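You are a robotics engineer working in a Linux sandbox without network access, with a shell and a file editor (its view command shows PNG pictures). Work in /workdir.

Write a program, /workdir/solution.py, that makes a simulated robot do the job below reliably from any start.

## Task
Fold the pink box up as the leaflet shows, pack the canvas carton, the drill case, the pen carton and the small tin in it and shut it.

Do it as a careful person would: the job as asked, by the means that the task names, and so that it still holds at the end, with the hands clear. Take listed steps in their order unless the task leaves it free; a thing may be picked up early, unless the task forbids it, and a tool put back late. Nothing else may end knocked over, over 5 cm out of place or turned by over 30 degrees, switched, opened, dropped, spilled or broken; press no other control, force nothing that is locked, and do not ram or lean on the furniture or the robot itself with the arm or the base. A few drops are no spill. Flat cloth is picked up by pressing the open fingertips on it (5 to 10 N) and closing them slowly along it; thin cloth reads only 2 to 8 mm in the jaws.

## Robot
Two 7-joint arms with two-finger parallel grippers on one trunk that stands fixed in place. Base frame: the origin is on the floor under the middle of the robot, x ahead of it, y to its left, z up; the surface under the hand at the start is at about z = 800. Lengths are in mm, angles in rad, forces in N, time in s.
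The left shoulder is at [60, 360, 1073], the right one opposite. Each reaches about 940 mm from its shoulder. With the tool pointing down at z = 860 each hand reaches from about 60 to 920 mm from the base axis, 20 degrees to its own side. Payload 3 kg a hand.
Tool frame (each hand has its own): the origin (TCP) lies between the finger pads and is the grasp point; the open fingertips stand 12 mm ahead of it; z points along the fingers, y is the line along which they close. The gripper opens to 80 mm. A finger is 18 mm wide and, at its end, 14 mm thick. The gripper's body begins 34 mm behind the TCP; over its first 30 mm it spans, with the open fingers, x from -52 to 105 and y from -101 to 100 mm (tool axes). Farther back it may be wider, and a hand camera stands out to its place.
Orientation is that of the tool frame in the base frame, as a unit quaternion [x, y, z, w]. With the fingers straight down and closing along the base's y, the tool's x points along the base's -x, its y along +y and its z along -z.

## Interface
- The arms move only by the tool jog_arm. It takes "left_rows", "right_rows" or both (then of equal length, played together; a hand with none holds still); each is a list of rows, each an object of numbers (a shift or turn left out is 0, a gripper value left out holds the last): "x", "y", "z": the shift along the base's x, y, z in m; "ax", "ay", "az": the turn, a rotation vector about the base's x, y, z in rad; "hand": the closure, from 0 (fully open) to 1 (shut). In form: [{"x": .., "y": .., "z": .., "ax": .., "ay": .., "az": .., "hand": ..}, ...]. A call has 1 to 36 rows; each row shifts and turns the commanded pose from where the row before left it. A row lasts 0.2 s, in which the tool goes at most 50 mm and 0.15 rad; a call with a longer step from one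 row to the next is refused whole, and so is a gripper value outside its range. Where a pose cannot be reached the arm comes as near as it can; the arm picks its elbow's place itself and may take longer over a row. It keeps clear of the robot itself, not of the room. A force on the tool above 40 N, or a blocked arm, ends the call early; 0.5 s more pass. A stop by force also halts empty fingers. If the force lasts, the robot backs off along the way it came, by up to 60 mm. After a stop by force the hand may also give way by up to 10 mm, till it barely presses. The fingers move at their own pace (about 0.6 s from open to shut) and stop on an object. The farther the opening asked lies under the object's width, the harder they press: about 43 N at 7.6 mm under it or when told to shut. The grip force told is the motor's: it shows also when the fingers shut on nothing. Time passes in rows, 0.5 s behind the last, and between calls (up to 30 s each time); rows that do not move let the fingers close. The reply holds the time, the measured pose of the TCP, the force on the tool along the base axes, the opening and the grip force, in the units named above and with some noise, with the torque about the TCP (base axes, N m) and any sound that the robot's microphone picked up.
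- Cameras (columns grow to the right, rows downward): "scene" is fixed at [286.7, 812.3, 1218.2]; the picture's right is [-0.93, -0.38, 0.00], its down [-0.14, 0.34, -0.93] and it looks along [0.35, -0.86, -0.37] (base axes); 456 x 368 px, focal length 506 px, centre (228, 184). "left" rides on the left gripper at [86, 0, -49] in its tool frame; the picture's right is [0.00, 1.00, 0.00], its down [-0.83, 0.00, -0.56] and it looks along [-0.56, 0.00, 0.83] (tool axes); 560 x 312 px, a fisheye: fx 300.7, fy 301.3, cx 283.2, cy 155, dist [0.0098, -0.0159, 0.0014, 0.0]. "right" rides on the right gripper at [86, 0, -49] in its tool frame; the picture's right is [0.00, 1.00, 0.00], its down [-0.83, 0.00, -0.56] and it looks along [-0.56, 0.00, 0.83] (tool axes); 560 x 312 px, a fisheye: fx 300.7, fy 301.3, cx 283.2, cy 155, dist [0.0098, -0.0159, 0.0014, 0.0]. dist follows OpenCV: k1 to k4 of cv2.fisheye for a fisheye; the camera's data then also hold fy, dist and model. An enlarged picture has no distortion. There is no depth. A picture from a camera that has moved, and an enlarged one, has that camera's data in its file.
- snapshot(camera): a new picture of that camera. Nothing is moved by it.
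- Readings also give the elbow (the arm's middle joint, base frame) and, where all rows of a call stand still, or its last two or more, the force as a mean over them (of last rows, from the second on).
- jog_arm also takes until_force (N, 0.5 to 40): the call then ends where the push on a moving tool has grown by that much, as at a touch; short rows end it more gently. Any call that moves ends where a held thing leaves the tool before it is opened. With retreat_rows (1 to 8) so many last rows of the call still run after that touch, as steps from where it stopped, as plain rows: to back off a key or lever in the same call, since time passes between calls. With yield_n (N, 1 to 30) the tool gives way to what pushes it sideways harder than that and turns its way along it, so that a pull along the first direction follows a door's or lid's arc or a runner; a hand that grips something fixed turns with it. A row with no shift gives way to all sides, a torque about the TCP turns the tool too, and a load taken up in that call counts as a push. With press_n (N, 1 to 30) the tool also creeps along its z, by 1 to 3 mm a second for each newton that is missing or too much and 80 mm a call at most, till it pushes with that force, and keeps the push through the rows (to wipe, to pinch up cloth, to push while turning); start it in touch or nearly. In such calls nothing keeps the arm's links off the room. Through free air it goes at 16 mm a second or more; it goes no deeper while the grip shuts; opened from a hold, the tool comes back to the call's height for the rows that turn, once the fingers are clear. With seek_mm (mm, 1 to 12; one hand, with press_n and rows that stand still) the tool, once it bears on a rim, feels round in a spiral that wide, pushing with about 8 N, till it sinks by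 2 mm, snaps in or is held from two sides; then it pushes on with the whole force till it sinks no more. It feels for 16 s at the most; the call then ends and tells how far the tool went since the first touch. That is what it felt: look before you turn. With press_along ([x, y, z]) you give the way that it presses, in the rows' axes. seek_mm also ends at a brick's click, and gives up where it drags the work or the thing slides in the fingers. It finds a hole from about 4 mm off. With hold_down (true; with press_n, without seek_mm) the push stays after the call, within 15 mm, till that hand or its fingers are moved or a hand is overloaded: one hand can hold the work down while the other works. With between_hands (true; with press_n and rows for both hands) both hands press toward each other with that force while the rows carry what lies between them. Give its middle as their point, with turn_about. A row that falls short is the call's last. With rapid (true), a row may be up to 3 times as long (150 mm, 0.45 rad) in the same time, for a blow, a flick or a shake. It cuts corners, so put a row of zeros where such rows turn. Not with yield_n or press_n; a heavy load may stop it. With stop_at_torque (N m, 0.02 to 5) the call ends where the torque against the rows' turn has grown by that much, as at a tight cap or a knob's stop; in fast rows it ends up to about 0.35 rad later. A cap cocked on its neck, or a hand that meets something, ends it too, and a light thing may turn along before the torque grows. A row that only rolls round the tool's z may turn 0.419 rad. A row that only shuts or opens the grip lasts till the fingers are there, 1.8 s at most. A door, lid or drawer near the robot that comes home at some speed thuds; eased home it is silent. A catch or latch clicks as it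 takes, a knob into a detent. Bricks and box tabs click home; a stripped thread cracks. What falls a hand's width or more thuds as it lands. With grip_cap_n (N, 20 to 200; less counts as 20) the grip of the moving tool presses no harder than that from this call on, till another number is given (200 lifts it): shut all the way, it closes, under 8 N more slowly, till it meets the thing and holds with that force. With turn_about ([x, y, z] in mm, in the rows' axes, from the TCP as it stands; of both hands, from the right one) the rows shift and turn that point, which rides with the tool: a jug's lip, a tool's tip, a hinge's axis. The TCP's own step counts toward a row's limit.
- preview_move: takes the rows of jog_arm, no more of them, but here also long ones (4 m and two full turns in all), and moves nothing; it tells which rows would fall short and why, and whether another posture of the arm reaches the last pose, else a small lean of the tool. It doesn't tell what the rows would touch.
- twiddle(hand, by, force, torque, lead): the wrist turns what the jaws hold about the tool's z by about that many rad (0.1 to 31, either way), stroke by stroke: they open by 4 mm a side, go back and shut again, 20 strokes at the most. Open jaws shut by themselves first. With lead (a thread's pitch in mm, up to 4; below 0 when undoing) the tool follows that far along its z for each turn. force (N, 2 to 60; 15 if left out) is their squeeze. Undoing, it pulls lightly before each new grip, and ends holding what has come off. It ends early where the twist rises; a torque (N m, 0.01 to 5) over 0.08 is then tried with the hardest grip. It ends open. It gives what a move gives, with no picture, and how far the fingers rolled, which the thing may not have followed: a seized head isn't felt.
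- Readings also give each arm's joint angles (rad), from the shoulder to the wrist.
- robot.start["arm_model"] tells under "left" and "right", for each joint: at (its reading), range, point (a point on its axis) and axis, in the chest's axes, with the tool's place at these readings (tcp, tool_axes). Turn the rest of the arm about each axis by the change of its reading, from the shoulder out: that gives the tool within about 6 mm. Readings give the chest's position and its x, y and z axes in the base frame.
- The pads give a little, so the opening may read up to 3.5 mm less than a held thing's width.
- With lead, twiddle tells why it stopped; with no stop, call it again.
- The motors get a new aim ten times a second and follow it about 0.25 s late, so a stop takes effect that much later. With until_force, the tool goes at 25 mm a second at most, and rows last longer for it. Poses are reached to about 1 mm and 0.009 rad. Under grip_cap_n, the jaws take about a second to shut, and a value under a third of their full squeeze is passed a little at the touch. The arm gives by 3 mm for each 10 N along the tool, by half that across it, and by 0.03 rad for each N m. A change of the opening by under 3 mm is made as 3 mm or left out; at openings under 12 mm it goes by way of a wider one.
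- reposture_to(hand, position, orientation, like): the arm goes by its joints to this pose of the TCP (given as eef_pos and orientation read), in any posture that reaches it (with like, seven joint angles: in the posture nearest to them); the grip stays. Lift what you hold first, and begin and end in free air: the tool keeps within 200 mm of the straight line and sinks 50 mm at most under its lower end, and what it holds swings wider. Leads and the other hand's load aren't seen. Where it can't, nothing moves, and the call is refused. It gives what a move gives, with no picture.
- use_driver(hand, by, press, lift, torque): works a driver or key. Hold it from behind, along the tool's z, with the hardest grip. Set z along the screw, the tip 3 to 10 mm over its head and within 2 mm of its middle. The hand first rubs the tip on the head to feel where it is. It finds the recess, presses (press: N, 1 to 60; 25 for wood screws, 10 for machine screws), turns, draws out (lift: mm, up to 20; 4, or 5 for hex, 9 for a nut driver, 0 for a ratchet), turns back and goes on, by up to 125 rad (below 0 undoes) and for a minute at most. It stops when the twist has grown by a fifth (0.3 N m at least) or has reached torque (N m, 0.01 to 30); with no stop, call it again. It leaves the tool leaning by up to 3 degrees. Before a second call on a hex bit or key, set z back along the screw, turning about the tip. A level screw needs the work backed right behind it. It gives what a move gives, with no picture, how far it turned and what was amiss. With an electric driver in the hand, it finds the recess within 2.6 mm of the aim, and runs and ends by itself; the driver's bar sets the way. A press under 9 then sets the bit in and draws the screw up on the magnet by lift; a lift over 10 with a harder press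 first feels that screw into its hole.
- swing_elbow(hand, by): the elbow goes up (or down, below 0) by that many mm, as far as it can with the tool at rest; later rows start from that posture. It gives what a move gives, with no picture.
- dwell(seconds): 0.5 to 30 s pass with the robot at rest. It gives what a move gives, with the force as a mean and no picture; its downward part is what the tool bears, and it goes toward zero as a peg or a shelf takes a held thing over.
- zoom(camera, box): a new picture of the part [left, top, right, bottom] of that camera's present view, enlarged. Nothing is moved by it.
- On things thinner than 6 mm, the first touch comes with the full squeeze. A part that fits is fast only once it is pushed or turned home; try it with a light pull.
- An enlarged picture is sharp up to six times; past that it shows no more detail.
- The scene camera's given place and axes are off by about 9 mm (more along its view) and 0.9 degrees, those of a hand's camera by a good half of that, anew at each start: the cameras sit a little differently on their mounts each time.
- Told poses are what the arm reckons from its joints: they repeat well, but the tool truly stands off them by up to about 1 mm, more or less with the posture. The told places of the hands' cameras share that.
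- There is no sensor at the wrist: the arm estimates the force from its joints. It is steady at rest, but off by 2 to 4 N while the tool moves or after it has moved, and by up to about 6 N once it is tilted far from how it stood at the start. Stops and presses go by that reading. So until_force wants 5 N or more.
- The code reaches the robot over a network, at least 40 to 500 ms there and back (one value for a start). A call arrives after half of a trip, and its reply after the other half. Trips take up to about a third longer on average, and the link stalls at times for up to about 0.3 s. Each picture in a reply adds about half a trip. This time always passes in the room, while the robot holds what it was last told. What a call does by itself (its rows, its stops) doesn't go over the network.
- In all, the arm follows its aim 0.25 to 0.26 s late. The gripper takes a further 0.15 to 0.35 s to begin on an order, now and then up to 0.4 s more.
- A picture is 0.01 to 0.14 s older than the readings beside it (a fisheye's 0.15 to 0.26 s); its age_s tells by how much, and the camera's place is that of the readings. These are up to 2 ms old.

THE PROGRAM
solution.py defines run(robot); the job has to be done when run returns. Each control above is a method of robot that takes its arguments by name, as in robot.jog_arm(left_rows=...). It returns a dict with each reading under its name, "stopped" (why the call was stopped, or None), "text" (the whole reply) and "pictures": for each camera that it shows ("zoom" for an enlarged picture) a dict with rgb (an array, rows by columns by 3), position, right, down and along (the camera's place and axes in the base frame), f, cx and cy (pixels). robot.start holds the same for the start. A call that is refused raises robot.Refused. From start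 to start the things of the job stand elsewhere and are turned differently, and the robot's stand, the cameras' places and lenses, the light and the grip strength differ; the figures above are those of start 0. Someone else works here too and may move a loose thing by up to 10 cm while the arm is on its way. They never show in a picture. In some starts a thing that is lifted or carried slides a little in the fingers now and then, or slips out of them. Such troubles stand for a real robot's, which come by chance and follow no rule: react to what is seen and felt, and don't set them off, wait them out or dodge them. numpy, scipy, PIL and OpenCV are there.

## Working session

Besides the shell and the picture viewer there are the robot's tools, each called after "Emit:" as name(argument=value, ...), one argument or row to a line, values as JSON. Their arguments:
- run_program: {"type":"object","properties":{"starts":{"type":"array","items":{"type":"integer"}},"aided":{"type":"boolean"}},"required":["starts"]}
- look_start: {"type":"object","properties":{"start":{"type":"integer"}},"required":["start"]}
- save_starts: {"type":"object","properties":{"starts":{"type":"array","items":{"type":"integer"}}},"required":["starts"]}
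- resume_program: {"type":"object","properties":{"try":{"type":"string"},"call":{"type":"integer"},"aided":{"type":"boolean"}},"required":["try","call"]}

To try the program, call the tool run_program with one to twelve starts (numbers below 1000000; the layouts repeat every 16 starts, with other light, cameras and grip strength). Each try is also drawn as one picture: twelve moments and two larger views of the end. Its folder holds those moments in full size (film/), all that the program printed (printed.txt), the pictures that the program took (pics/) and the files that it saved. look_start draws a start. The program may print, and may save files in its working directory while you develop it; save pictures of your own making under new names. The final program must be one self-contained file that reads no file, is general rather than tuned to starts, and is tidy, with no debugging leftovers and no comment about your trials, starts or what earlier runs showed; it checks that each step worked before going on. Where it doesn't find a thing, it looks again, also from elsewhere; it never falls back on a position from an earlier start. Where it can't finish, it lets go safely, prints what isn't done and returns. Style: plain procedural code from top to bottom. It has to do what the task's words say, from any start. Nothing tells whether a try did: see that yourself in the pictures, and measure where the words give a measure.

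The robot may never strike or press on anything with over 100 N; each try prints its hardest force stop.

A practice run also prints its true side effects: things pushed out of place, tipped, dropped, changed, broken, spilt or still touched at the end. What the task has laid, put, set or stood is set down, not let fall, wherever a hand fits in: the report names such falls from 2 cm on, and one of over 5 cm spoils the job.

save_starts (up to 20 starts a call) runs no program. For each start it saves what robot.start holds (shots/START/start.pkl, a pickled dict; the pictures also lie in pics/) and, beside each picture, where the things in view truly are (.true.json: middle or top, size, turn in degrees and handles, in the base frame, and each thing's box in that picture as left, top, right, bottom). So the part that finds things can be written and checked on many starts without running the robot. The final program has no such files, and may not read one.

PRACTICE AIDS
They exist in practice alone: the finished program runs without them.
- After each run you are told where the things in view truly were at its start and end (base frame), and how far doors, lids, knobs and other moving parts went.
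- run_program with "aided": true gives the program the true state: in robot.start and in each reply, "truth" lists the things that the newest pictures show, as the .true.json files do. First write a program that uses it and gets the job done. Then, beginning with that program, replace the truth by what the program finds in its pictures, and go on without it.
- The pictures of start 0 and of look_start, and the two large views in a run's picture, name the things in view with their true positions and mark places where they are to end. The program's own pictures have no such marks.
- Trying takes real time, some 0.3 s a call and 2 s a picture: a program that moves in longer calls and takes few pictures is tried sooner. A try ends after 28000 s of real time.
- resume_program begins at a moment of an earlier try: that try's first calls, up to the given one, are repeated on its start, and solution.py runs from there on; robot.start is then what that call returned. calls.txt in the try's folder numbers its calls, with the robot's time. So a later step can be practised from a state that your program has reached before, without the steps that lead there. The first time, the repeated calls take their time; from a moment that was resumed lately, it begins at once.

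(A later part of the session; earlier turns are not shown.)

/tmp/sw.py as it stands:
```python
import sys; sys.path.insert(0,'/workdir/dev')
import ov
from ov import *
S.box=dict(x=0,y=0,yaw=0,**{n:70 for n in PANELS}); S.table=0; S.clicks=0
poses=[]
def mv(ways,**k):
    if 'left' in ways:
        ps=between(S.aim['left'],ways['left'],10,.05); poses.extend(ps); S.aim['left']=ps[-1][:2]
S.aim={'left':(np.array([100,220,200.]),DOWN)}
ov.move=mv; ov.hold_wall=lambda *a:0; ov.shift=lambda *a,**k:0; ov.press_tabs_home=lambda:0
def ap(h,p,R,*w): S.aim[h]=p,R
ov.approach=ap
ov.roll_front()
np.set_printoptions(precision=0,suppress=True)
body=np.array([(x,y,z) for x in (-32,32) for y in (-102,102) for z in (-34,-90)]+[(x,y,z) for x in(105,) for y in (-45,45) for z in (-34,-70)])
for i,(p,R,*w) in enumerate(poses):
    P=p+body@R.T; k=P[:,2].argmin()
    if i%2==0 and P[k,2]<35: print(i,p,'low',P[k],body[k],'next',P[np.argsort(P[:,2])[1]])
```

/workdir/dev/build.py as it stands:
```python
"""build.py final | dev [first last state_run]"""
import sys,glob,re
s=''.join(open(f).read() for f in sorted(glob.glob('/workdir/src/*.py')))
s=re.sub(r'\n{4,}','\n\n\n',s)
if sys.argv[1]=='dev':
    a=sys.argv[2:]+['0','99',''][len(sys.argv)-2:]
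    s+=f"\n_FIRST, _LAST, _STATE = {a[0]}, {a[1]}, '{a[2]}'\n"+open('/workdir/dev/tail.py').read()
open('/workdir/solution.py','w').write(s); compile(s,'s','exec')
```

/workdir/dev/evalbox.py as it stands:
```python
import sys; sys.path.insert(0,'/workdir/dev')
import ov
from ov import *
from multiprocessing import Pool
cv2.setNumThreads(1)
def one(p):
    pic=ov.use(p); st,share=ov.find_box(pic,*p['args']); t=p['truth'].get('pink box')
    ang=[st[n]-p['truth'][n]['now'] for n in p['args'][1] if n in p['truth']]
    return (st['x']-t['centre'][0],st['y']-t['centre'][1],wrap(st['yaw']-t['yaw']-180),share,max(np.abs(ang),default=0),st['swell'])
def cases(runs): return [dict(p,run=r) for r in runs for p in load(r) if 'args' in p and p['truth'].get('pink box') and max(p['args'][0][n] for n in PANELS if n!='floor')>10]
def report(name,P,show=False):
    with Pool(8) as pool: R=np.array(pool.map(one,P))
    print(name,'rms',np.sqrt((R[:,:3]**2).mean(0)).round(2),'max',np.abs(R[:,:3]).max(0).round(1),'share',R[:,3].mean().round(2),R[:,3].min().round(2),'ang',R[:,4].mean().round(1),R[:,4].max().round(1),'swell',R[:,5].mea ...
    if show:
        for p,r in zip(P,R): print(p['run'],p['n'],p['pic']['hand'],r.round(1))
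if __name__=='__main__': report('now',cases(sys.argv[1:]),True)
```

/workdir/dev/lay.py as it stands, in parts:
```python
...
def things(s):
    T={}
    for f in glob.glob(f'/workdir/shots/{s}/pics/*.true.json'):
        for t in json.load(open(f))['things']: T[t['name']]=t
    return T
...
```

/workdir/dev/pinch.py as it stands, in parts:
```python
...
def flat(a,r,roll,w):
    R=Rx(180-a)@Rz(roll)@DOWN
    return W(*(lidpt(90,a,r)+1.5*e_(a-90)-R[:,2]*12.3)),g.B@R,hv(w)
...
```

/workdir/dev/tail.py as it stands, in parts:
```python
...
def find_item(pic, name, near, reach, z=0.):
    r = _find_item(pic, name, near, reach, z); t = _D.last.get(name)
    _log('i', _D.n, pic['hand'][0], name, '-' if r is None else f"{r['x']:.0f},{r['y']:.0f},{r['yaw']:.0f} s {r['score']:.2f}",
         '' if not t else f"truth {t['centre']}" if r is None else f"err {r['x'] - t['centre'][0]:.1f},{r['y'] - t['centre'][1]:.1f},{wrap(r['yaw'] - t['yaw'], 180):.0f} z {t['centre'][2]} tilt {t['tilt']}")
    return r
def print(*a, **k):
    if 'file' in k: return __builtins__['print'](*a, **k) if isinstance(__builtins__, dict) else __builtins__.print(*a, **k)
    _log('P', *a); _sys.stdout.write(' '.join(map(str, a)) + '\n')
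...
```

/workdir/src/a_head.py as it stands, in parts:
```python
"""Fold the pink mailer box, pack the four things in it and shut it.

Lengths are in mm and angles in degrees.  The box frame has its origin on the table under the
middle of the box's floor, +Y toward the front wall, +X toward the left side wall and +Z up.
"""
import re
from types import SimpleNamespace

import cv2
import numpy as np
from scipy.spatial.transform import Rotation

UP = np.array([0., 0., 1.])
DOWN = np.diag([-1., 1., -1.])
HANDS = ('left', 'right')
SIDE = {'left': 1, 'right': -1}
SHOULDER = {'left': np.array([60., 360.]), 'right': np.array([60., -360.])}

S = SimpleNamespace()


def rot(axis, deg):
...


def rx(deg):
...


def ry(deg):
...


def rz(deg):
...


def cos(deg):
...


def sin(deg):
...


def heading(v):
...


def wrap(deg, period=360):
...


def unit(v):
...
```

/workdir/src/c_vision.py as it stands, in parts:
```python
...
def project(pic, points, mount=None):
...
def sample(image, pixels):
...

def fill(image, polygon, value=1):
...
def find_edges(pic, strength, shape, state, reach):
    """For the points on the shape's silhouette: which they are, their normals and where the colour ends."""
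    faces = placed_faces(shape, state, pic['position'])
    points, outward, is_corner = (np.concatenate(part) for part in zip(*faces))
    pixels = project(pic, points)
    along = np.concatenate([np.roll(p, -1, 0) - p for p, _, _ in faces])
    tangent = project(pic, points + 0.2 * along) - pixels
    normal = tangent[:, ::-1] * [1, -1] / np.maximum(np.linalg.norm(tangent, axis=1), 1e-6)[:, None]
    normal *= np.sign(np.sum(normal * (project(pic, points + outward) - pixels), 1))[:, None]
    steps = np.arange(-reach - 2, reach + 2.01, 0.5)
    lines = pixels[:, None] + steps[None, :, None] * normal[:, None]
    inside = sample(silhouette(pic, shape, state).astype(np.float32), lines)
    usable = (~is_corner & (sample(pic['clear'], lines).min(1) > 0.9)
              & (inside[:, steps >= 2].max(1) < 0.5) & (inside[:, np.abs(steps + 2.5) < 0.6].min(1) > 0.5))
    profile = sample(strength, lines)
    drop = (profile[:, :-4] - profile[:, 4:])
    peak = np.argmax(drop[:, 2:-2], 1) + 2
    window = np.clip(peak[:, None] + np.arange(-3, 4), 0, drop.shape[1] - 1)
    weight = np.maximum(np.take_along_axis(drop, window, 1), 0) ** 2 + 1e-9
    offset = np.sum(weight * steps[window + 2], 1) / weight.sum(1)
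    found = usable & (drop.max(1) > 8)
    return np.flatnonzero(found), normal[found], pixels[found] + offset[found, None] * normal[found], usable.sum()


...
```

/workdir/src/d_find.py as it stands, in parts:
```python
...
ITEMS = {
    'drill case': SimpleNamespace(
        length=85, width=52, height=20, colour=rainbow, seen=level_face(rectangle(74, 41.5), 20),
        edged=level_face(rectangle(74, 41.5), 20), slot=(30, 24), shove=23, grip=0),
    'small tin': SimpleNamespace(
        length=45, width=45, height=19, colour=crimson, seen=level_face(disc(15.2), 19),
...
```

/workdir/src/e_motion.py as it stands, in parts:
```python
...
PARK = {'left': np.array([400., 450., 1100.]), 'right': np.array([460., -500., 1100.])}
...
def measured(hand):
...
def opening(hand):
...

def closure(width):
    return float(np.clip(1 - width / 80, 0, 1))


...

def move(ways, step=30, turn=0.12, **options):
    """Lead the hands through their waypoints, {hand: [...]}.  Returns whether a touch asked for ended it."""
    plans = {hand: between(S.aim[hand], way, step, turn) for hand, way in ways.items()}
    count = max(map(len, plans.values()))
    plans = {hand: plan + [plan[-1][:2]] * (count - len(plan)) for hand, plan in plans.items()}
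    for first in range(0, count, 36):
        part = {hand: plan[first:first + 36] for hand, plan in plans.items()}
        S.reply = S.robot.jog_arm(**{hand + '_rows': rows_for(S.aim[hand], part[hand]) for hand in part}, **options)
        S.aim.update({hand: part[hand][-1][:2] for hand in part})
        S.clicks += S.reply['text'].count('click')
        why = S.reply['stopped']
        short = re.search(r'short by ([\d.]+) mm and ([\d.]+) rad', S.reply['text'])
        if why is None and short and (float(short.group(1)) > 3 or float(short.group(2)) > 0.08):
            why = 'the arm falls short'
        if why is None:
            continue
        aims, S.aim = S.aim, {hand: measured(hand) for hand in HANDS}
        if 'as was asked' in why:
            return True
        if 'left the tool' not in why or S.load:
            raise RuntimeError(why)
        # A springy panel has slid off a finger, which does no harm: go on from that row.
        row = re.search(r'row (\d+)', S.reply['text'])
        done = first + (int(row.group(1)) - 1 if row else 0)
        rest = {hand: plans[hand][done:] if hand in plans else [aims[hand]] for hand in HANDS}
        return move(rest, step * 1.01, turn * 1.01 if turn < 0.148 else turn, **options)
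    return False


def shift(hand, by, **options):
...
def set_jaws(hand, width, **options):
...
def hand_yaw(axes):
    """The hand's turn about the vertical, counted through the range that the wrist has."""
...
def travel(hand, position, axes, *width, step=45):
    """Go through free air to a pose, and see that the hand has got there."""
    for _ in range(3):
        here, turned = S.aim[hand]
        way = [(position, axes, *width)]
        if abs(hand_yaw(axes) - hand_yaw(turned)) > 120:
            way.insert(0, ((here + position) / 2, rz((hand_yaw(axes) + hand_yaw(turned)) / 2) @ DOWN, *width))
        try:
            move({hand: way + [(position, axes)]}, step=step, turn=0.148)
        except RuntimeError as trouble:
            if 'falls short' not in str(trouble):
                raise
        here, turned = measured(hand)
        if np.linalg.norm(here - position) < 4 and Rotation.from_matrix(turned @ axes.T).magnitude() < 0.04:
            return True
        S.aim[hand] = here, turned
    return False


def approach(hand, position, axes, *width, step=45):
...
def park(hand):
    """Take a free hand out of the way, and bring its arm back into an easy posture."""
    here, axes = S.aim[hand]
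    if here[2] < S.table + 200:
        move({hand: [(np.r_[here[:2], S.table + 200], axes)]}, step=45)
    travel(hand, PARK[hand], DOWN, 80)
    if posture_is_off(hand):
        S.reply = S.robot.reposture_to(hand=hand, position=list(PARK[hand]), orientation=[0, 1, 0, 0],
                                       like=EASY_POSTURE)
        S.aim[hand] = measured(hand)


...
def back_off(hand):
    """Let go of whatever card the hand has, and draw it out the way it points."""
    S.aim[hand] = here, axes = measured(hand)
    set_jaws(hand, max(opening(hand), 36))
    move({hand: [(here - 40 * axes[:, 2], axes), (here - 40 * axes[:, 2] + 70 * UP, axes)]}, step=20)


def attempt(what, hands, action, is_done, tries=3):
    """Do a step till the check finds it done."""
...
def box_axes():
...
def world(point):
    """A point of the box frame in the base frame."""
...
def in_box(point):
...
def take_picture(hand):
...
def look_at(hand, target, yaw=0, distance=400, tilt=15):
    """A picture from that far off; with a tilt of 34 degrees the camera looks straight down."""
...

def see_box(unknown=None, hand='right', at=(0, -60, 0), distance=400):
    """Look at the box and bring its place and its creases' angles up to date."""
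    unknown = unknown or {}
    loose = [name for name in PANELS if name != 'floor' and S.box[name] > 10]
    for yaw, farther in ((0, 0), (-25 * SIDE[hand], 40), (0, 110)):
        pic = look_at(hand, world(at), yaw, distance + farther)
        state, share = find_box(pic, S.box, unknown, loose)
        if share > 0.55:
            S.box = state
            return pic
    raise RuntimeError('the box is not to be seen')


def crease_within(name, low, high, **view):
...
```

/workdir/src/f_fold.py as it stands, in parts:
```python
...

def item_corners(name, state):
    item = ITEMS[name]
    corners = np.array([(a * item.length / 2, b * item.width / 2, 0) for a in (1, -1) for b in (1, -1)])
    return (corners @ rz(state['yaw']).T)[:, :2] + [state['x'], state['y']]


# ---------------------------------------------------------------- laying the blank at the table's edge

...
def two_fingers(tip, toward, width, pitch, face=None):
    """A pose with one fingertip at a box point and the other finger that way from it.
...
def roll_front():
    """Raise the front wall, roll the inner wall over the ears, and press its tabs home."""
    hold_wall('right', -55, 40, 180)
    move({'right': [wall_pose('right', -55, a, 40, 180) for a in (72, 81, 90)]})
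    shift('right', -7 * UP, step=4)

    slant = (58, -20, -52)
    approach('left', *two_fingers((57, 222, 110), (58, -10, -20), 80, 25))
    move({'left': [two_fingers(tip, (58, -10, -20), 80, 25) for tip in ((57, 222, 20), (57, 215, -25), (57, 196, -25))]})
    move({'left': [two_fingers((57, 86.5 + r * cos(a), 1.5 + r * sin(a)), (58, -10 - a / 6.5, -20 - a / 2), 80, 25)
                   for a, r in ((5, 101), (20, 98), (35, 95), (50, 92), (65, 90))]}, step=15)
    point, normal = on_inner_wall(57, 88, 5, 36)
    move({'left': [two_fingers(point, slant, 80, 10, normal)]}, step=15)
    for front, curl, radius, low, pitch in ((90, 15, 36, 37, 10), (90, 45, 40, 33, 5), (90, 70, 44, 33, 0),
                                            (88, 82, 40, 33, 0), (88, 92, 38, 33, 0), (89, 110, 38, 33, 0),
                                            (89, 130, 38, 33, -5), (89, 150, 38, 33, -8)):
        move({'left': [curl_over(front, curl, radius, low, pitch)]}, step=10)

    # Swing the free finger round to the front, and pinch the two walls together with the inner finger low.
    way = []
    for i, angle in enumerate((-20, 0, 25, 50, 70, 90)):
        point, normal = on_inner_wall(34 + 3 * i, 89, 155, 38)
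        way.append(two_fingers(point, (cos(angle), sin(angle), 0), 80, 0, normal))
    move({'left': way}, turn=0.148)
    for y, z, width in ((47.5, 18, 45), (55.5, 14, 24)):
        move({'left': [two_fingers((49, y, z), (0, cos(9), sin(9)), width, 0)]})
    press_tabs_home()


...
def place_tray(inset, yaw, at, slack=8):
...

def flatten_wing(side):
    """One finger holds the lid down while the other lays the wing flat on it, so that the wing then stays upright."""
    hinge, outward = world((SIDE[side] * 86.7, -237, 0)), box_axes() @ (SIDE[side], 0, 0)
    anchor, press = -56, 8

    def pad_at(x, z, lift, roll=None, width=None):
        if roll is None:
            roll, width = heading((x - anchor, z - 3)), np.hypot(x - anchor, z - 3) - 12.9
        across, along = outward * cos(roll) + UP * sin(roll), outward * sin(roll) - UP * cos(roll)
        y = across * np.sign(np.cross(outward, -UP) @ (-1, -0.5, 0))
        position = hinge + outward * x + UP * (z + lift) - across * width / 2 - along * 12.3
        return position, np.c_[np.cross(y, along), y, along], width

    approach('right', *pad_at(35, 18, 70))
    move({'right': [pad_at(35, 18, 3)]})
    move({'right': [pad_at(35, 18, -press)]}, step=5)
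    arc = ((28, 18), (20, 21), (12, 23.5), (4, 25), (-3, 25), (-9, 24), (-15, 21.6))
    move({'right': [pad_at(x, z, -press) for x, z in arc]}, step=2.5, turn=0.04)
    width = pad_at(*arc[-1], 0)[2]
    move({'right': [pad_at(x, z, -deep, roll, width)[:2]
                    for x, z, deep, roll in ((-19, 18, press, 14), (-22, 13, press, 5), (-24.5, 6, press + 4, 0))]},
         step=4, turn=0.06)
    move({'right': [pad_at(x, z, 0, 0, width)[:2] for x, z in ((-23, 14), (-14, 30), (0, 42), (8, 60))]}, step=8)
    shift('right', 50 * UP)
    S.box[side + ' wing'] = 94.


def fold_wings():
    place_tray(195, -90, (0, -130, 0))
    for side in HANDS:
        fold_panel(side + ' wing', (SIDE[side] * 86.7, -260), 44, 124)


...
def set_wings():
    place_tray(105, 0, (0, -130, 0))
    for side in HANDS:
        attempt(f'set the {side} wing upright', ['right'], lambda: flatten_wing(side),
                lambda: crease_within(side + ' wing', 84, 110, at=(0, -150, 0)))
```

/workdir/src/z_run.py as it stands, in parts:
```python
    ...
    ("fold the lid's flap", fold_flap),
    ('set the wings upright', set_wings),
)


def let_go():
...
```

```bash
cd /workdir && python - <<'E'
def sub(p,*pairs):
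    s=open(p).read()
    for a,b in pairs:
        assert s.count(a)==1,(p,a,s.count(a)); s=s.replace(a,b)
    open(p,'w').write(s)
open('dev/ed.py','w').write('''def sub(p,*pairs):
    p='/workdir/src/'+p; s=open(p).read()
    for a,b in pairs:
        assert s.count(a)==1,(p,a,s.count(a)); s=s.replace(a,b)
    open(p,'w').write(s)
def between(p,a,b,new):
    p='/workdir/src/'+p; s=open(p).read(); i=s.index(a); j=s.index(b,i) if b else len(s)
    open(p,'w').write(s[:i]+new+s[j:])
''')
import sys; sys.path.insert(0,'dev')
from ed import *
sub('c_vision.py',("""    usable = (~is_corner & (sample(pic['clear'], lines).min(1) > 0.9)
""","""    edge_on = np.zeros(strength.shape, np.uint8)
    for (rim, out, _), (_, _, _, thickness) in zip(faces, shape(state)):
        if thickness and abs(unit(np.cross(rim[1] - rim[0], out[0])) @ unit(rim.mean(0) - pic['position'])) < 0.16:
            fill(edge_on, project(pic, rim))
    edge_on = sample(cv2.dilate(edge_on, np.ones((3, 3), np.uint8)).astype(np.float32), pixels[:, None])[:, 0] > 0.1
    usable = (~is_corner & ~edge_on & (sample(pic['clear'], lines).min(1) > 0.9)
"""))
sub('f_fold.py',("""    slant = (58, -20, -52)
""",""),
("(58, -10 - a / 6.5, -20 - a / 2), 80, 25)","(58, -10 - a / 9, -20 - a / 9), 80, 25)"),
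("two_fingers(point, slant, 80, 10, normal)","two_fingers(point, (58, -20, -44), 80, 10, normal)"),
("((90, 15, 36, 37, 10), (90, 45, 40, 33, 5), (90, 70, 44, 33, 0),","((90, 15, 36, 42, 10), (90, 45, 40, 39, 5), (90, 70, 44, 36, 0),"))
between('f_fold.py','def flatten_wing','def fold_wings','''def flatten_wing(side):
    """One finger holds the lid down while the other lays the wing flat on it, so that the wing then stays upright."""
    hinge, outward = world((SIDE[side] * 86.7, -237, 0)), box_axes() @ (SIDE[side], 0, 0)
    anchor, press = -61, 13

    def pad_at(x, z, lift, roll=None, width=None):
        if roll is None:
            roll, width = heading((x - anchor, z - 3)), np.hypot(x - anchor, z - 3) - 12.9
        across, along = outward * cos(roll) + UP * sin(roll), outward * sin(roll) - UP * cos(roll)
        y = across * np.sign(np.cross(outward, -UP) @ (-1, -0.5, 0))
        position = hinge + outward * x + UP * (z + lift) - across * width / 2 - along * 12.3
        return position, np.c_[np.cross(y, along), y, along], width

    approach('right', *pad_at(30, 18, 70))
    move({'right': [pad_at(30, 18, 3)]})
    move({'right': [pad_at(30, 18, -press)]}, step=5)
    arc = ((21, 21), (12, 25), (4, 27), (-4, 27), (-12, 25), (-20, 21), (-26, 15), (-30, 9), (-31, 6))
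    move({'right': [pad_at(x, z, -press) for x, z in arc]}, step=2.5, turn=0.04)
    move({'right': [pad_at(x, z, 0, 0, 17)[:2] for x, z in ((-30, 9), (-27, 18), (-17, 33), (-2, 43), (8, 60))]}, step=8)
    shift('right', 50 * UP)
    S.box[side + ' wing'] = 92.


''')
E
python /tmp/sw.py | tail -16; python dev/evalbox.py 046 | head -1; python dev/build.py dev 8 8 046
```

```text
10 [105. 217.  -3.] low [160. 318. -33.] [105  45 -34] next [212. 242. -20.]
12 [105. 214. -21.] low [160. 315. -51.] [105  45 -34] next [212. 240. -38.]
14 [105. 203. -30.] low [160. 304. -60.] [105  45 -34] next [212. 229. -47.]
16 [105. 191. -21.] low [160. 292. -51.] [105  45 -34] next [213. 217. -39.]
18 [105. 186.  -3.] low [161. 287. -34.] [105  45 -34] next [213. 212. -22.]
20 [105. 181.  13.] low [161. 281. -18.] [105  45 -34] next [213. 205.  -6.]
22 [104. 174.  29.] low [162. 274.  -3.] [105  45 -34] next [212. 196.   8.]
24 [104. 164.  42.] low [163. 262.  10.] [105  45 -34] next [212. 184.  20.]
26 [104. 152.  54.] low [164. 249.  21.] [105  45 -34] next [212. 171.  30.]
28 [104. 139.  64.] low [165. 235.  30.] [105  45 -34] next [212. 156.  38.]
40 [91. 83. 74.] low [196.  88.  35.] [ 32 102 -34] next [184.  26.  45.]
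42 [74. 78. 75.] low [177.  84.  31.] [ 32 102 -34] next [165.  22.  42.]
44 [74. 62. 74.] low [178.  66.  32.] [ 32 102 -34] next [163.   4.  39.]
46 [73. 48. 70.] low [179.  49.  32.] [ 32 102 -34] next [161. -13.  36.]
48 [73. 35. 65.] low [160. -28.  34.] [-32 102 -34] next [181.  33.  34.]
50 [72. 38. 56.] low [161. -26.  35.] [-32 102 -34] next [182.  34.  35.]
now rms [0.61 0.76 0.42] max [1.2 1.7 0.8] share 0.92 0.82 ang 0.8 5.1 swell 0.43
```

Emit:
resume_program(
  try="046_start10",
  call=246,
  aided=true,
)

```text
start 10: the program ran to its end; ended at 459 s after 32 calls; force stops 2, the hardest at 43 N; side effects: none; picture: runs/047_start10/film.png
truly, at the start (base frame, mm): pink box middle [669.0, -291.0, 801.0], turned 174.0 degrees; canvas carton middle [578.0, 303.0, 810.0], turned -166.0 degrees; pink box inside top [669.0, -293.0, 803.0], turned 174.0 degrees; drill case middle [604.0, -19.0, 810.0], turned 5.0 degrees; pen carton middle [578.0, 126.0, 809.0], turned -68.0 degrees; small tin middle [508.0, -63.0, 809.0], turned -57.0 degrees; leaflet middle [776.0, 133.0, 933.0], turned -89.0 degrees; pink box right side middle [551.0, -280.0, 801.0], turned to 0.0 degrees (shut 90.0, open 0.0); pink box right front ear middle [562.0, -168.0, 801.0], turned to -0.0 degrees (shut 90.0, open 0.0); pink box right back ear middle [540.0, -392.0, 801.0], turned to 0.0 degrees (shut 90.0, open 0.0); pink box front wall middle [680.0, -178.0, 801.0], turned to -0.0 degrees (shut 90.0, open 0.0); pink box wall top middle [683.0, -149.0, 801.0], turned to -0.0 degrees (shut 90.0, open 0.0); pink box inner wall middle [685.0, -119.0, 801.0], turned to -0.0 degrees (shut 90.0, open 0.0); pink box back wall middle [658.0, -404.0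, 801.0], turned to -0.0 degrees (shut 90.0, open 0.0); pink box right lid wing middle [540.0, -504.0, 801.0], turned to 0.0 degrees (shut 90.0, open 0.0); pink box left side middle [786.0, -302.0, 801.0], turned to 0.0 degrees (shut 90.0, open 0.0)
truly, at the end (base frame, mm): pink box middle [602.0, -267.0, 802.0], turned -176.0 degrees; canvas carton middle [578.0, 303.0, 810.0], turned -166.0 degrees; pink box inside top [602.0, -269.0, 803.0], turned -176.0 degrees; drill case middle [604.0, -19.0, 810.0], turned 5.0 degrees; pen carton middle [578.0, 126.0, 809.0], turned -68.0 degrees; small tin middle [512.0, -75.0, 809.0], turned -62.0 degrees; pink box right back ear middle [546.0, -355.0, 828.0], turned to 88.4 degrees (shut 90.0, open 0.0); pink box right lid wing middle [535.0, -497.0, 822.0], turned to 99.5 degrees (shut 90.0, open 0.0); pink box right side middle [511.0, -274.0, 828.0], turned to 90.5 degrees (shut 90.0, open 0.0); pink box back wall middle [610.0, -380.0, 802.0], turned to -0.0 degrees (shut 90.0, open 0.0); pink box left back ear middle [670.0, -347.0, 828.0], turned to 87.2 degrees (shut 90.0, open 0.0); pink box lid middle [618.0, -488.0, 801.0], turned to 0.0 degrees (shut 90.0, open 0.0); pink box left lid wing middle [705.0, -485.0, 822.0], turned to 90.5 degrees (shut 90.0, open 0.0); pink box lid flap middle [625.0, -579.0, 821.0], turned to 61.4 degrees (shut 90.0, open 0.0); pink box wall top middle [596.0, -184.0, 855.0], turned to 90.4 degrees (shut 90.0, open 0.0); pink box left side middle [693.0, -260.0, 828.0], turned to 89.2 degrees (shut 90.0, open 0.0)
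truly, parts that move: pink box right side turns from 90 (shut) to 0 (open) degrees: 0 at the start, 0 to 91.1 on the way, 90.5 at the end; pink box right front ear turns from 90 (shut) to 0 (open) degrees: -0 at the start, -0 to 92.2 on the way, 89.6 at the end; pink box right back ear turns from 90 (shut) to 0 (open) degrees: 0 at the start, 0 to 88.9 on the way, 88.4 at the end; pink box front wall turns from 90 (shut) to 0 (open) degrees: -0 at the start, -0.6 to 90.6 on the way, 89.5 at the end; pink box wall top turns from 90 (shut) to 0 (open) degrees: -0 at the start, -0.4 to 97.9 on the way, 90.4 at the end; pink box inner wall turns from 90 (shut) to 0 (open) degrees: -0 at the start, -0.2 to 110.4 on the way, 88.9 at the end; pink box back wall turns from 90 (shut) to 0 (open) degrees: -0 at the start, -0.2 to 1.3 on the way, -0 at the end; pink box right lid wing turns from 90 (shut) to 0 (open) degrees: 0 at the start, 0 to 172 on the way, 99.5 at the end
set the right wing upright: stopped in row 24 (right hand): the force on the tool passed its limit at 43 N (the readings are from after the stop); the commanded pose is now the measured one
set the right wing upright: stopped in row 24 (right hand): the force on the tool passed its limit at 43 N (the readings are from after the stop); the commanded pose is now the measured one
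The box is folded, packed and shut.
```

```bash
cd /workdir && sed -n '/^== 8/,$p' runs/047*/log.txt | sed -E 's/ J \[[^]]*\]//g' | cut -c1-150 | grep -v "travel\|_wall"
```

```text
== 8 set the wings upright call 246
# 250 slide_tray<place_tray  r [-86.9 -27.5  40.2] F [-1.   0.9  4.7] w 2.9
@ 254 r box 588.0,-270.5,0.1 cov 0.91 err -0.0,0.5,0.1
# 256 flatten_wing<set_wings  r [  78.  -236.1   25.6] F [0.8 1.5 0.8] w 79.7
# 257 flatten_wing<set_wings  r [  78.7 -236.5   20.6] F [-2.   2.5 23.7] w 79.7
# 258 flatten_wing<set_wings  r [  53.2 -237.4   17.4] F [ 2.9  0.  25.1] w 17.6
# 259 flatten_wing<set_wings  r [  89.3 -236.5   71.1] F [0.4 1.1 0.4] w 16.0
# 260 flatten_wing<set_wings  r [  88.9 -237.1  120.4] F [ 0.8 -0.2 -1.2] w 16.0
@ 262 r box 588.4,-269.0,-2.4 cov 0.87 err 0.4,-1.0,0.6 lwg=91(90)
# 264 flatten_wing<set_wings  r [ -73.2 -237.6   25.5] F [ 1.4 -0.3  0.6] w 79.7
# 265 flatten_wing<set_wings  r [ -72.2 -237.1   20.4] F [-9.5  2.1 30.1] w 78.1
! 266 flatten_wing<set_wings  r [ -41.5 -237.9   18.6] F [-0.1  0.7  4.1] w 18.6 stopped in row 24 (right hand): the force on the tool passed its limi
P set the right wing upright: stopped in row 24 (right hand): the force on the tool passed its limit at 43 N (the readings are from after the stop); t
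# 267 back_off<set_wings  r [ -41.  -238.    19.8] F [ 0.6 -0.5  1.9] w 35.8
# 268 back_off<set_wings  r [ -36.7 -238.   126.4] F [1.8 0.9 0. ] w 35.8
@ 270 r box 594.5,-268.0,1.6 cov 0.89 err -0.5,0.0,0.6 rwg=76(95)
# 272 flatten_wing<set_wings  r [ -76.2 -236.    24.6] F [1.7 0.  0.7] w 80.0
# 273 flatten_wing<set_wings  r [ -75.5 -236.5   19.8] F [-9.3  0.6 29.6] w 78.4
! 274 flatten_wing<set_wings  r [ -44.7 -237.    18.5] F [2.  1.7 4.3] w 18.2 stopped in row 24 (right hand): the force on the tool passed its limit a
P set the right wing upright: stopped in row 24 (right hand): the force on the tool passed its limit at 43 N (the readings are from after the stop); t
# 275 back_off<set_wings  r [ -44.3 -237.3   19.1] F [1.2 0.2 4.8] w 36.2
# 276 back_off<set_wings  r [ -40.6 -236.8  126.4] F [ 0.4  0.4 -1. ] w 36.2
@ 278 r box 601.3,-267.1,4.6 cov 0.86 err -0.7,-0.1,0.6 rwg=84(100)
P The box is folded, packed and shut.
== end call 278
```

```bash
cd /workdir && python - <<'E'
import sys; sys.path.insert(0,'dev')
from ed import *
between('f_fold.py','def flatten_wing','def fold_wings','''def flatten_wing(side):
    """One finger holds the lid down while the other lays the wing flat on it, so that the wing then stays upright."""
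    hinge, outward = world((SIDE[side] * 86.7, -237, 0)), box_axes() @ (SIDE[side], 0, 0)
    anchor = -61

    def pad_at(x, z, lift, roll=None, width=None):
        if roll is None:
            roll, width = heading((x - anchor, z - 3)), np.hypot(x - anchor, z - 3) - 12.9
        across, along = outward * cos(roll) + UP * sin(roll), outward * sin(roll) - UP * cos(roll)
        y = across * np.sign(np.cross(outward, -UP) @ (-1, -0.5, 0))
        position = hinge + outward * x + UP * (z + lift) - across * width / 2 - along * 12.3
        return position, np.c_[np.cross(y, along), y, along], width

    approach('right', *pad_at(30, 18, 70))
    move({'right': [pad_at(30, 18, 3)]})
    move({'right': [pad_at(30, 18, -10)]}, step=5)
    press = np.clip(10 + (22 - force('right')[2]) / 2, 7, 14)
    arc = ((21, 21), (12, 25), (4, 27), (-4, 27), (-12, 25), (-20, 21), (-26, 15), (-30, 10), (-31, 7.5))
    move({'right': [pad_at(x, z, -press) for x, z in arc]}, step=2.5, turn=0.04)
    move({'right': [pad_at(x, z, 0, 0, 17)[:2] for x, z in ((-30, 9), (-27, 18), (-17, 33), (-2, 43), (8, 60))]}, step=8)
    shift('right', 50 * UP)
    S.box[side + ' wing'] = 92.


''')
sub('f_fold.py',("lambda: crease_within(side + ' wing', 84, 110, at=(0, -150, 0)))","lambda: crease_within(side + ' wing', 85, 110, at=(0, -150, 0), tilt=27 - 12 * SIDE[side]))"),
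("    place_tray(105, 0, (0, -130, 0))\n","    place_tray(100, 0, (0, -130, 0))\n"))
sub('e_motion.py',("def closure(width):","""def force(hand):
    return np.array(S.reply[hand + '_wrist_force'], float)


def closure(width):"""),
("at=(0, -60, 0), distance=400):","at=(0, -60, 0), distance=400, tilt=15):"),
("yaw, distance + farther)","yaw, distance + farther, tilt)"),
("def move(ways, step=30, turn=0.12, **options):","def move(ways, step=30, turn=0.12, exact=True, **options):"),
("if why is None and short and (","if why is None and short and ("),
("        if 'left the tool' not in why or S.load:","        if 'falls short' in why and not exact:\n            return False\n        if 'left the tool' not in why or S.load:"),
("turn * 1.01 if turn < 0.148 else turn, **options)","min(turn * 1.01, 0.149), exact, **options)"),
("""        try:
            move({hand: way + [(position, axes)]}, step=step, turn=0.148)
        except RuntimeError as trouble:
            if 'falls short' not in str(trouble):
                raise
""","""        move({hand: way + [(position, axes)]}, step=step, turn=0.148, exact=False)
"""),
("S.table + 200], axes)]}, step=45)","S.table + 200], axes)]}, step=45, exact=False)"),
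("+ 70 * UP, axes)]}, step=20)","+ 70 * UP, axes)]}, step=20, exact=False)"))
open('src/g_pack.py','w').write('''

# ---------------------------------------------------------------- planning a grip

HAND_BODY = np.array([(x, s * y) for x, y in ((32, 102), (105, 45), (-32, 102), (-52, 45)) for s in (1, -1)])


def footprint(centre, yaw, length, width):
    corners = np.array([(1, 1), (1, -1), (-1, -1), (-1, 1)]) * (length / 2, width / 2)
    return centre + corners @ rz(yaw)[:2, :2].T


def item_corners(name, state):
    return footprint(place_of(state), state['yaw'], ITEMS[name].length, ITEMS[name].width)


def place_of(state):
    return np.array([state['x'], state['y']])


def gap_between(a, b):
    """The gap between two convex outlines; below 0 where they overlap."""
    gaps = []
    for first, second in ((a, b), (b, a)):
        hull = cv2.convexHull(first.astype(np.float32))[:, 0]
        for side in np.roll(hull, -1, 0) - hull:
            normal = unit((side[1], -side[0]))
            gaps.append((second @ normal).min() - (first @ normal).max())
    return max(gaps)


def room_among_things(name, outline):
    others = [item_corners(other, state) for other, state in S.items.items() if other != name]
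    return min(gap_between(outline, other) for other in others + [tray_corners()])


def tray_corners():
    return footprint(place_of(S.box), S.box['yaw'], 186, 176)


def grip_point(name, state, hand, yaw):
    offset = ITEMS[name].grip if hand == 'right' else 0
    return place_of(state) - offset * np.array([cos(yaw), sin(yaw)])


def plan_grip(name, state, hand):
    """The hand's turn that leaves it most room at the thing, and that room."""
    item = ITEMS[name]
    yaws = wrap(state['yaw'], 180) + np.array([0, -180, 180]) if item.length > item.width else np.arange(-90, 91, 15)
    plans = []
    for yaw in yaws[np.abs(yaws) <= 110]:
        tcp = grip_point(name, state, hand, yaw)
        body = tcp + HAND_BODY @ (rz(yaw) @ DOWN)[:2, :2].T
        room = min(room_among_things(name, footprint(tcp, yaw, 20, item.width + 50)),
                   gap_between(body, tray_corners()),
                   max(S.leaflet[0] + 10 - body[:, 0].max(), S.leaflet[1] - 25 - body[:, 1].max()),
                   785 - np.linalg.norm(tcp - SHOULDER[hand]))
        plans.append((min(room, 12) - abs(yaw + 30 * SIDE[hand]) / 100, yaw, room))
    return max(plans)[1:]


def plan_drag(name, state):
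    """The shortest free shift that brings the thing to where a hand has room to grip it, or None."""
    for length in range(20, 121, 15):
        for direction in (180, 210, 150, 240, 120, 270, 90, 315, 45, 0):
            by = length * np.array([cos(direction), sin(direction)])
            goal = dict(state, x=state['x'] + by[0], y=state['y'] + by[1])
            start, end = item_corners(name, state), item_corners(name, goal)
            if (end[:, 0].min() > S.edge + 5 and end[:, 0].max() < S.leaflet[0] - 15
                    and room_among_things(name, np.r_[start + 0.3 * by, end]) > 4
                    and max(plan_grip(name, goal, hand)[1] for hand in HANDS) > 10):
                return by
    return None


# ---------------------------------------------------------------- handling the things

def find_on_table(name):
    """Look for a thing where it last was, then all over the table."""
    views = [(S.edge + 110, y) for y in (40, 200, -120, S.lane - 230)]
    if name in S.items:
        views.insert(0, place_of(S.items.pop(name)))
    for near in views:
        pic = look_at('right', np.array([S.edge + 110, min(near[1], 190), S.table]), 15, 380, 10)
        state = find_item(pic, name, (S.edge + 110, near[1]), (140, 210))
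        if state and gap_between(item_corners(name, state), tray_corners()) > -5:
            S.items[name] = state
            return True
    return False


def find_in_tray(name):
    """Where the thing lies in the tray, as (X, Y, turn from the Y axis), or None."""
    pic = see_box(at=(0, 0, 0), distance=310, tilt=30)
    state = find_item(pic, name, place_of(S.box), (80, 80), 3)
    if state is None:
        return None
    turn = wrap(state['yaw'] - S.box['yaw'] - 90, 180) if ITEMS[name].length > ITEMS[name].width else 0
    return (*in_box(np.r_[place_of(state), 0])[:2], turn)


def drag_item(name, by):
    """Draw a thing over the table with the shut fingertips pressed on its top."""
    state, item = S.items[name], ITEMS[name]
    hand = 'right' if np.linalg.norm(place_of(state) - SHOULDER['right']) < 780 else 'left'
    take_turn(hand)
    axes = ry(-10) @ DOWN
    start = np.r_[place_of(state) - 3 * unit(by), S.table + item.height] - axes @ (8.6, 0, 12.3)
    approach(hand, start + 90 * UP, axes, 0)
    move({hand: [(start + 8 * UP, axes)]})
    if move({hand: [(start - 8 * UP, axes)]}, step=4, until_force=6):
        move({hand: [(start - 5 * UP, axes), (start - 5 * UP + np.r_[1.1 * by, 0], axes)]}, step=8)
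    shift(hand, 90 * UP)
    state.update(x=state['x'] + by[0], y=state['y'] + by[1])


def take_turn(hand):
    """Only one hand at a time works among the things."""
    other = 'left' if hand == 'right' else 'right'
    if np.linalg.norm(S.aim[other][0] - PARK[other]) > 10:
        park(other)


def pick_up(name, hand):
    """Look at the thing from just above it, grip it gently and lift it a little."""
    item = ITEMS[name]
    take_turn(hand)
    for _ in range(3):
        state = S.items[name]
        yaw, room = plan_grip(name, state, hand)
        if room < 0:
            raise RuntimeError(f'no room to grip the {name}')
        axes = rz(yaw) @ DOWN
        approach(hand, np.r_[grip_point(name, state, hand, yaw), S.table + 130], axes, 80)
        seen = find_item(take_picture(hand), name, place_of(state), (40, 40))
        if seen is None:
            raise RuntimeError(f'the {name} is no longer where it was')
        S.items[name] = seen
        if np.linalg.norm(place_of(seen) - place_of(state)) < 8 and abs(plan_grip(name, seen, hand)[0] - yaw) < 20:
            break
    yaw, room = plan_grip(name, seen, hand)
    if room < -4:
        raise RuntimeError(f'no room to grip the {name}')
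    position, axes = np.r_[grip_point(name, seen, hand, yaw), S.table + GRIP_HEIGHT], rz(yaw) @ DOWN
    move({hand: [(position + 85 * UP, axes, item.width + 18), (position + 24 * UP, axes)]}, step=25, turn=0.148)
    if move({hand: [(position, axes)]}, step=6, until_force=8):
        raise RuntimeError(f'the fingers have come down on the {name}')
    set_jaws(hand, 0, grip_cap_n=20)
    if abs(opening(hand) - item.width) > 5:
        raise RuntimeError(f'the fingers have missed the {name}')
    S.load = hand, name
    shift(hand, CARRY_HEIGHT * UP, step=12)


def carry(way):
    hand, name = S.load
    move({hand: way}, step=25, turn=0.11)
    if abs(opening(hand) - ITEMS[name].width) > 5:
        raise RuntimeError(f'the {name} has slipped')


def set_down(lowest):
    """Lower the held thing till it stands, and open the fingers."""
    hand, name = S.load
    position, axes = S.aim[hand]
    move({hand: [(np.r_[position[:2], min(position[2], lowest + 26)], axes)]}, step=20)
    move({hand: [(np.r_[position[:2], lowest], axes)]}, step=5, until_force=7)
    S.load = None
    set_jaws(hand, ITEMS[name].width + 6, grip_cap_n=200)


def hand_over(name):
    """The left hand brings a far thing within the right hand's reach."""
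    spots = [dict(x=S.edge + x, y=y, yaw=0.) for y in np.arange(-20, 141, 40) for x in (100, 80, 120)]
    spot = max(spots, key=lambda s: min(25, plan_grip(name, s, 'right')[1], plan_grip(name, s, 'left')[1],
                                        room_among_things(name, item_corners(name, s))))
    pick_up(name, 'left')
    position, axes = S.aim['left']
    midway = np.array([S.edge + 85, (position[1] + spot['y']) / 2, position[2]])
    carry([(midway, axes), (np.r_[place_of(spot), position[2]], DOWN)])
    set_down(S.table + GRIP_HEIGHT - 1)
    shift('left', 100 * UP)
    S.items[name] = spot


def shove(name, x, y):
    """With shut fingers, push a thing that lies at (x, y) in the tray to its side wall."""
    item = ITEMS[name]
    s, axes = np.sign(item.shove), box_axes() @ rz(90) @ DOWN
    begin, end = x - s * (item.width / 2 + 21), item.slot[0] + item.shove - s * (item.width / 2 + 11.5)
    move({'right': [(world((begin, y, max(46, in_box(S.aim['right'][0])[2]))), axes)]})
    set_jaws('right', 0)
    move({'right': [(world((begin, y, 46)), axes)]})
    if not move({'right': [(world((begin, y, 25)), axes)]}, step=6, until_force=8):
        move({'right': [(world((end, y, 25)), axes), (world((end - 4 * s, y, 29)), axes)]}, step=8)


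def put_in_tray(name):
    item = ITEMS[name]
    pick_up(name, 'right')
    position, axes = S.aim['right']
    inside = box_axes() @ rz(90) @ DOWN
    staging = np.r_[S.edge + 90, S.box['y'] + 200, position[2]]
    slot = world((item.slot[0], item.slot[1] - item.grip, GRIP_HEIGHT + 70))
    halfway = rz((hand_yaw(axes) + hand_yaw(inside)) / 2) @ DOWN
    carry([(staging, axes), (staging, halfway), (staging, inside)])
    carry([(np.r_[staging[:2], slot[2]], inside), (slot, inside)])
    set_down(S.table + GRIP_HEIGHT + 3)
    del S.items[name]
    if item.shove:
        shift('right', 22 * UP)
        shove(name, *item.slot)
    shift('right', 90 * UP)


def lies_well(name, x, y, turn):
    """Whether the thing leaves the wings and the flap their room, and the middle of the tray free."""
    item = ITEMS[name]
    corners = footprint(np.array([x, y]), 90 + turn, item.length, item.width)
    inside = np.abs(corners[:, 0]).max() < 85.5 and -85 < corners[:, 1].min() and corners[:, 1].max() < 75
    return inside and (not item.shove or abs(x) > abs(item.slot[0] + item.shove) - 4)


def next_move(waiting):
    """The simplest thing to do next: into the tray, over to the right hand, or out of a tight place."""
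    ready = [name for name in waiting if name != 'canvas carton'] or waiting
    ready.sort(key=lambda name: S.items[name]['y'])
    for hand, action in (('right', put_in_tray), ('left', hand_over)):
        for name in ready:
            if plan_grip(name, S.items[name], hand)[1] > 3:
                return name, action
    for name in ready + waiting:
        by = plan_drag(name, S.items[name])
        if by is not None:
            return name, lambda name: drag_item(name, by)
    raise RuntimeError('no room to grip ' + ' or '.join('the ' + name for name in ready))


def drop_load():
    """After trouble: put down what is still held, and take the hands up."""
    if S.load:
        hand, name = S.load
        S.aim[hand] = position, _ = measured(hand)
        over_tray = gap_between(footprint(position[:2], 0, 2, 2), tray_corners()) < 0
        if opening(hand) > ITEMS[name].width - 8:
            set_down(S.table + GRIP_HEIGHT + (3 if over_tray else -1))
        S.load = None
    for hand in HANDS:
        if S.aim[hand][0][2] < S.table + 110:
            set_jaws(hand, opening(hand) + 6, grip_cap_n=200)
            shift(hand, (S.table + 130 - S.aim[hand][0][2]) * UP, exact=False)


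def pack():
    waiting = list(ITEMS)
    place_tray(100, 0, (0, -60, 0), slack=12)
    for _ in range(20):
        take_turn('right')
        pic = look_at('right', np.array([S.edge + 110, 110, S.table]), 10, 420, 10)
        for name in list(waiting):
            state = find_item(pic, name, (S.edge + 110, 130), (140, 300))
            if state:
                S.items[name] = state
        for name in [name for name in waiting if name not in S.items]:
            if not find_on_table(name):
                raise RuntimeError(f'the {name} is not to be seen')
        name, action = next_move(waiting)
        try:
            action(name)
        except RuntimeError as trouble:
            print(f'pack the {name}: {trouble}')
            drop_load()
            S.items.pop(name, None)
        if name not in S.items:
            take_turn('right')
            place = find_in_tray(name)
            for _ in range(2):
                if place and ITEMS[name].shove and not lies_well(name, *place):
                    approach('right', world((place[0], place[1], 110)), box_axes() @ rz(90) @ DOWN, 0)
                    shove(name, *place[:2])
                    shift('right', 90 * UP)
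                    place = find_in_tray(name)
            if place:
                print(name, place, lies_well(name, *place))
                waiting.remove(name)
        if not waiting:
            return
    raise RuntimeError('could not pack ' + ' or '.join('the ' + name for name in waiting))
''')
between('f_fold.py','def item_corners','# ---------------------------------------------------------------- laying','')
sub('a_head.py',("\nS = SimpleNamespace()","GRIP_HEIGHT, CARRY_HEIGHT = 21, 30\n\nS = SimpleNamespace()"))
open('src/h_lid.py','w').write('''

# ---------------------------------------------------------------- shutting the lid

def backward(angle):
    """The direction of a panel behind the tray that is raised by that angle from lying flat."""
    return np.array([0, -cos(angle), sin(angle)])


def on_lid(back, lid, radius):
    """A point on the lid's outside, with the back wall and the lid at these angles from the table."""
    return (0, -86.5, 1.5) + 53.3 * backward(back) + radius * backward(lid) + 1.5 * backward(lid - 90)


def flap_grip(lid, flap, slack=0):
    point = on_lid(lid, lid, 163.2 + slack) + 1.5 * backward(lid + 90) + 34.3 * backward(lid + flap)
    return world(point), box_axes() @ rx(90 - lid - flap) @ DOWN


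def fingertip_on_lid(back, lid, radius, pitch, spin, width):
    """The right hand's foremost fingertip corner on the lid's outside."""
    axes = rx(pitch) @ rz(spin) @ DOWN
    corner = on_lid(back, lid, radius) + (8.6, 0, 0)
    return world(corner - axes @ (-8.6, width / 2 + 12.9, 12.3)), box_axes() @ axes, width


def cradle(open_by, gap=0):
    """One finger behind the back wall and the other on the lid, which stands open by that angle."""
    rise = 1.5 + 8.8 * cos(open_by) - (2 + gap) * sin(open_by)
    axes = rx(open_by + np.degrees(np.arcsin(rise / 80))) @ DOWN
    return world((0, -88.5 - gap, 46) + axes @ (0, 40, -12.3)), box_axes() @ axes, 80


def from_the_front(point, width):
    """The left hand's fingertips, slanting down from the front, with their lower edge at a box point."""
    axes = rx(-45) @ rz(-90) @ DOWN
    return world(point - axes @ (-8.6, 0, 12.3)), box_axes() @ axes, width


def on_flap(open_by, flap):
    lid = 180 - open_by
    return on_lid(90, lid, 163.2) + 1.5 * backward(lid + 90) + 24 * backward(lid + flap) + 1.5 * backward(lid + flap - 90)


def steady_tray():
    """The left fingertips press on the front wall's upper edge."""
    edge = np.array([0, 84.4, 59.8])
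    approach('left', *from_the_front(edge + (0, 40, 80), 60))
    move({'left': [from_the_front(edge + 4 * UP, 60)]})
    move({'left': [from_the_front(edge - 6 * UP, 60)]}, step=5)


def raise_lid():
    """Lift the lid upright by its flap, so that it afterwards stands high enough to get behind."""
    flap = S.box['flap']
    position, axes = flap_grip(S.box['back wall'], flap)
    approach('right', position - 70 * axes[:, 2], axes, 44)
    move({'right': [(position, axes)]}, step=25)
    set_jaws('right', 0)
    if not 1 < opening('right') < 5:
        raise RuntimeError('the jaws have missed the flap')
    up = np.arange(S.box['back wall'] + 4, 89, 4)
    move({'right': [flap_grip(a, flap - 0.2 * a, 1) for a in up]}, step=18)
    move({'right': [flap_grip(a, flap - 0.36 * (a - 40)) for a in range(82, 39, -6)]}, step=25)
    set_jaws('right', 60)
    shift('right', 60 * UP)
    S.box['back wall'] = 26.


def swing_lid_over():
    """Hook the fingers behind the raised lid, and push it up and over till the hand cradles it."""
    begin = S.box['back wall'] - 13
    position, axes, _ = fingertip_on_lid(begin, begin, 150, 38, 90, 0)
    behind = position + box_axes() @ (0, -55, 5)
    approach('right', behind + 120 * UP, axes, 0)
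    move({'right': [(behind, axes), (position, axes)]})
    steps = [(30, 90, 0), (45, 90, 0), (55, 90, 0), (60, 60, 0), (65, 30, 0), (70, 0, 0)]
    steps += [(74, 0, 16), (78, 0, 32), (82, 0, 48), (86, 0, 64), (90, 0, 80)]
    move({'right': [fingertip_on_lid(a, a, 150, 45, spin, width) for a, spin, width in steps]}, step=20, turn=0.148)
    move({'right': [fingertip_on_lid(90, a, radius, pitch, 0, 80)
                    for a, radius, pitch in ((105, 150, 45), (120, 140, 42), (135, 110, 36), (145, 85, 30))]}, step=20)
    move({'right': [cradle(35, 8), cradle(34)]}, step=5, turn=0.06)


def tuck_flap():
    """The left fingertips bend the flap in behind the front wall while the right hand lowers the lid."""
    shift('left', box_axes() @ (0, 70, 20))
    move({'right': [cradle(28), cradle(21)]}, step=5, turn=0.06)
    move({'left': [from_the_front(on_flap(21, 64) + off, 40) for off in ((0, 25, 20), (0, 5, 3))]}, step=25)
    move({'left': [from_the_front(on_flap(21, a), 40) for a in (70, 85, 95, 105, 116)]}, step=4)
    move({'left': [from_the_front(on_flap(a, 116), 40) for a in (19, 17, 15, 13.5)],
          'right': [cradle(a) for a in (19, 17, 14.5, 12)]}, step=40)
    move({'left': [from_the_front(np.array(point), 40) for point in ((0, 100, 75), (0, 160, 130))]}, step=25)
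    move({'right': [cradle(6), cradle(0)]}, step=5, turn=0.04)
    shift('right', box_axes() @ (0, -3, 8), step=4)
    shift('right', 120 * UP, step=20)
    S.box.update({'back wall': 88., 'lid': 92., 'flap': 87.})


def close_lid():
    steady_tray()
    for _ in range(2):
        if S.box['back wall'] < 21:
            raise_lid()
            see_box({'back wall': np.arange(0, 61, 3), 'flap': np.arange(40, 91, 5)}, at=(0, -230, 40), distance=330)
    if S.box['back wall'] < 21:
        raise RuntimeError('the lid does not stay raised')
    swing_lid_over()
    tuck_flap()


def lid_is_shut():
    park('left')
    see_box({'lid': np.arange(0, 101, 4), 'flap': np.arange(50, 111, 6)}, at=(0, 0, 30), distance=330, tilt=5)
    return S.box['lid'] > 85 and S.box['flap'] > 75


def shut_lid():
    park('left')
    park('right')
    place_tray(100, 0, (0, -130, 0), slack=12)
    attempt('shut the lid', HANDS, close_lid, lid_is_shut, tries=1)
    park('right')
''')
sub('z_run.py',("""    ('set the wings upright', set_wings),
""","""    ('set the wings upright', set_wings),
    ('pack the four things', pack),
    ('shut the lid', shut_lid),
"""))
E
python dev/build.py dev 8 9 046
```

```text
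(no output)
```

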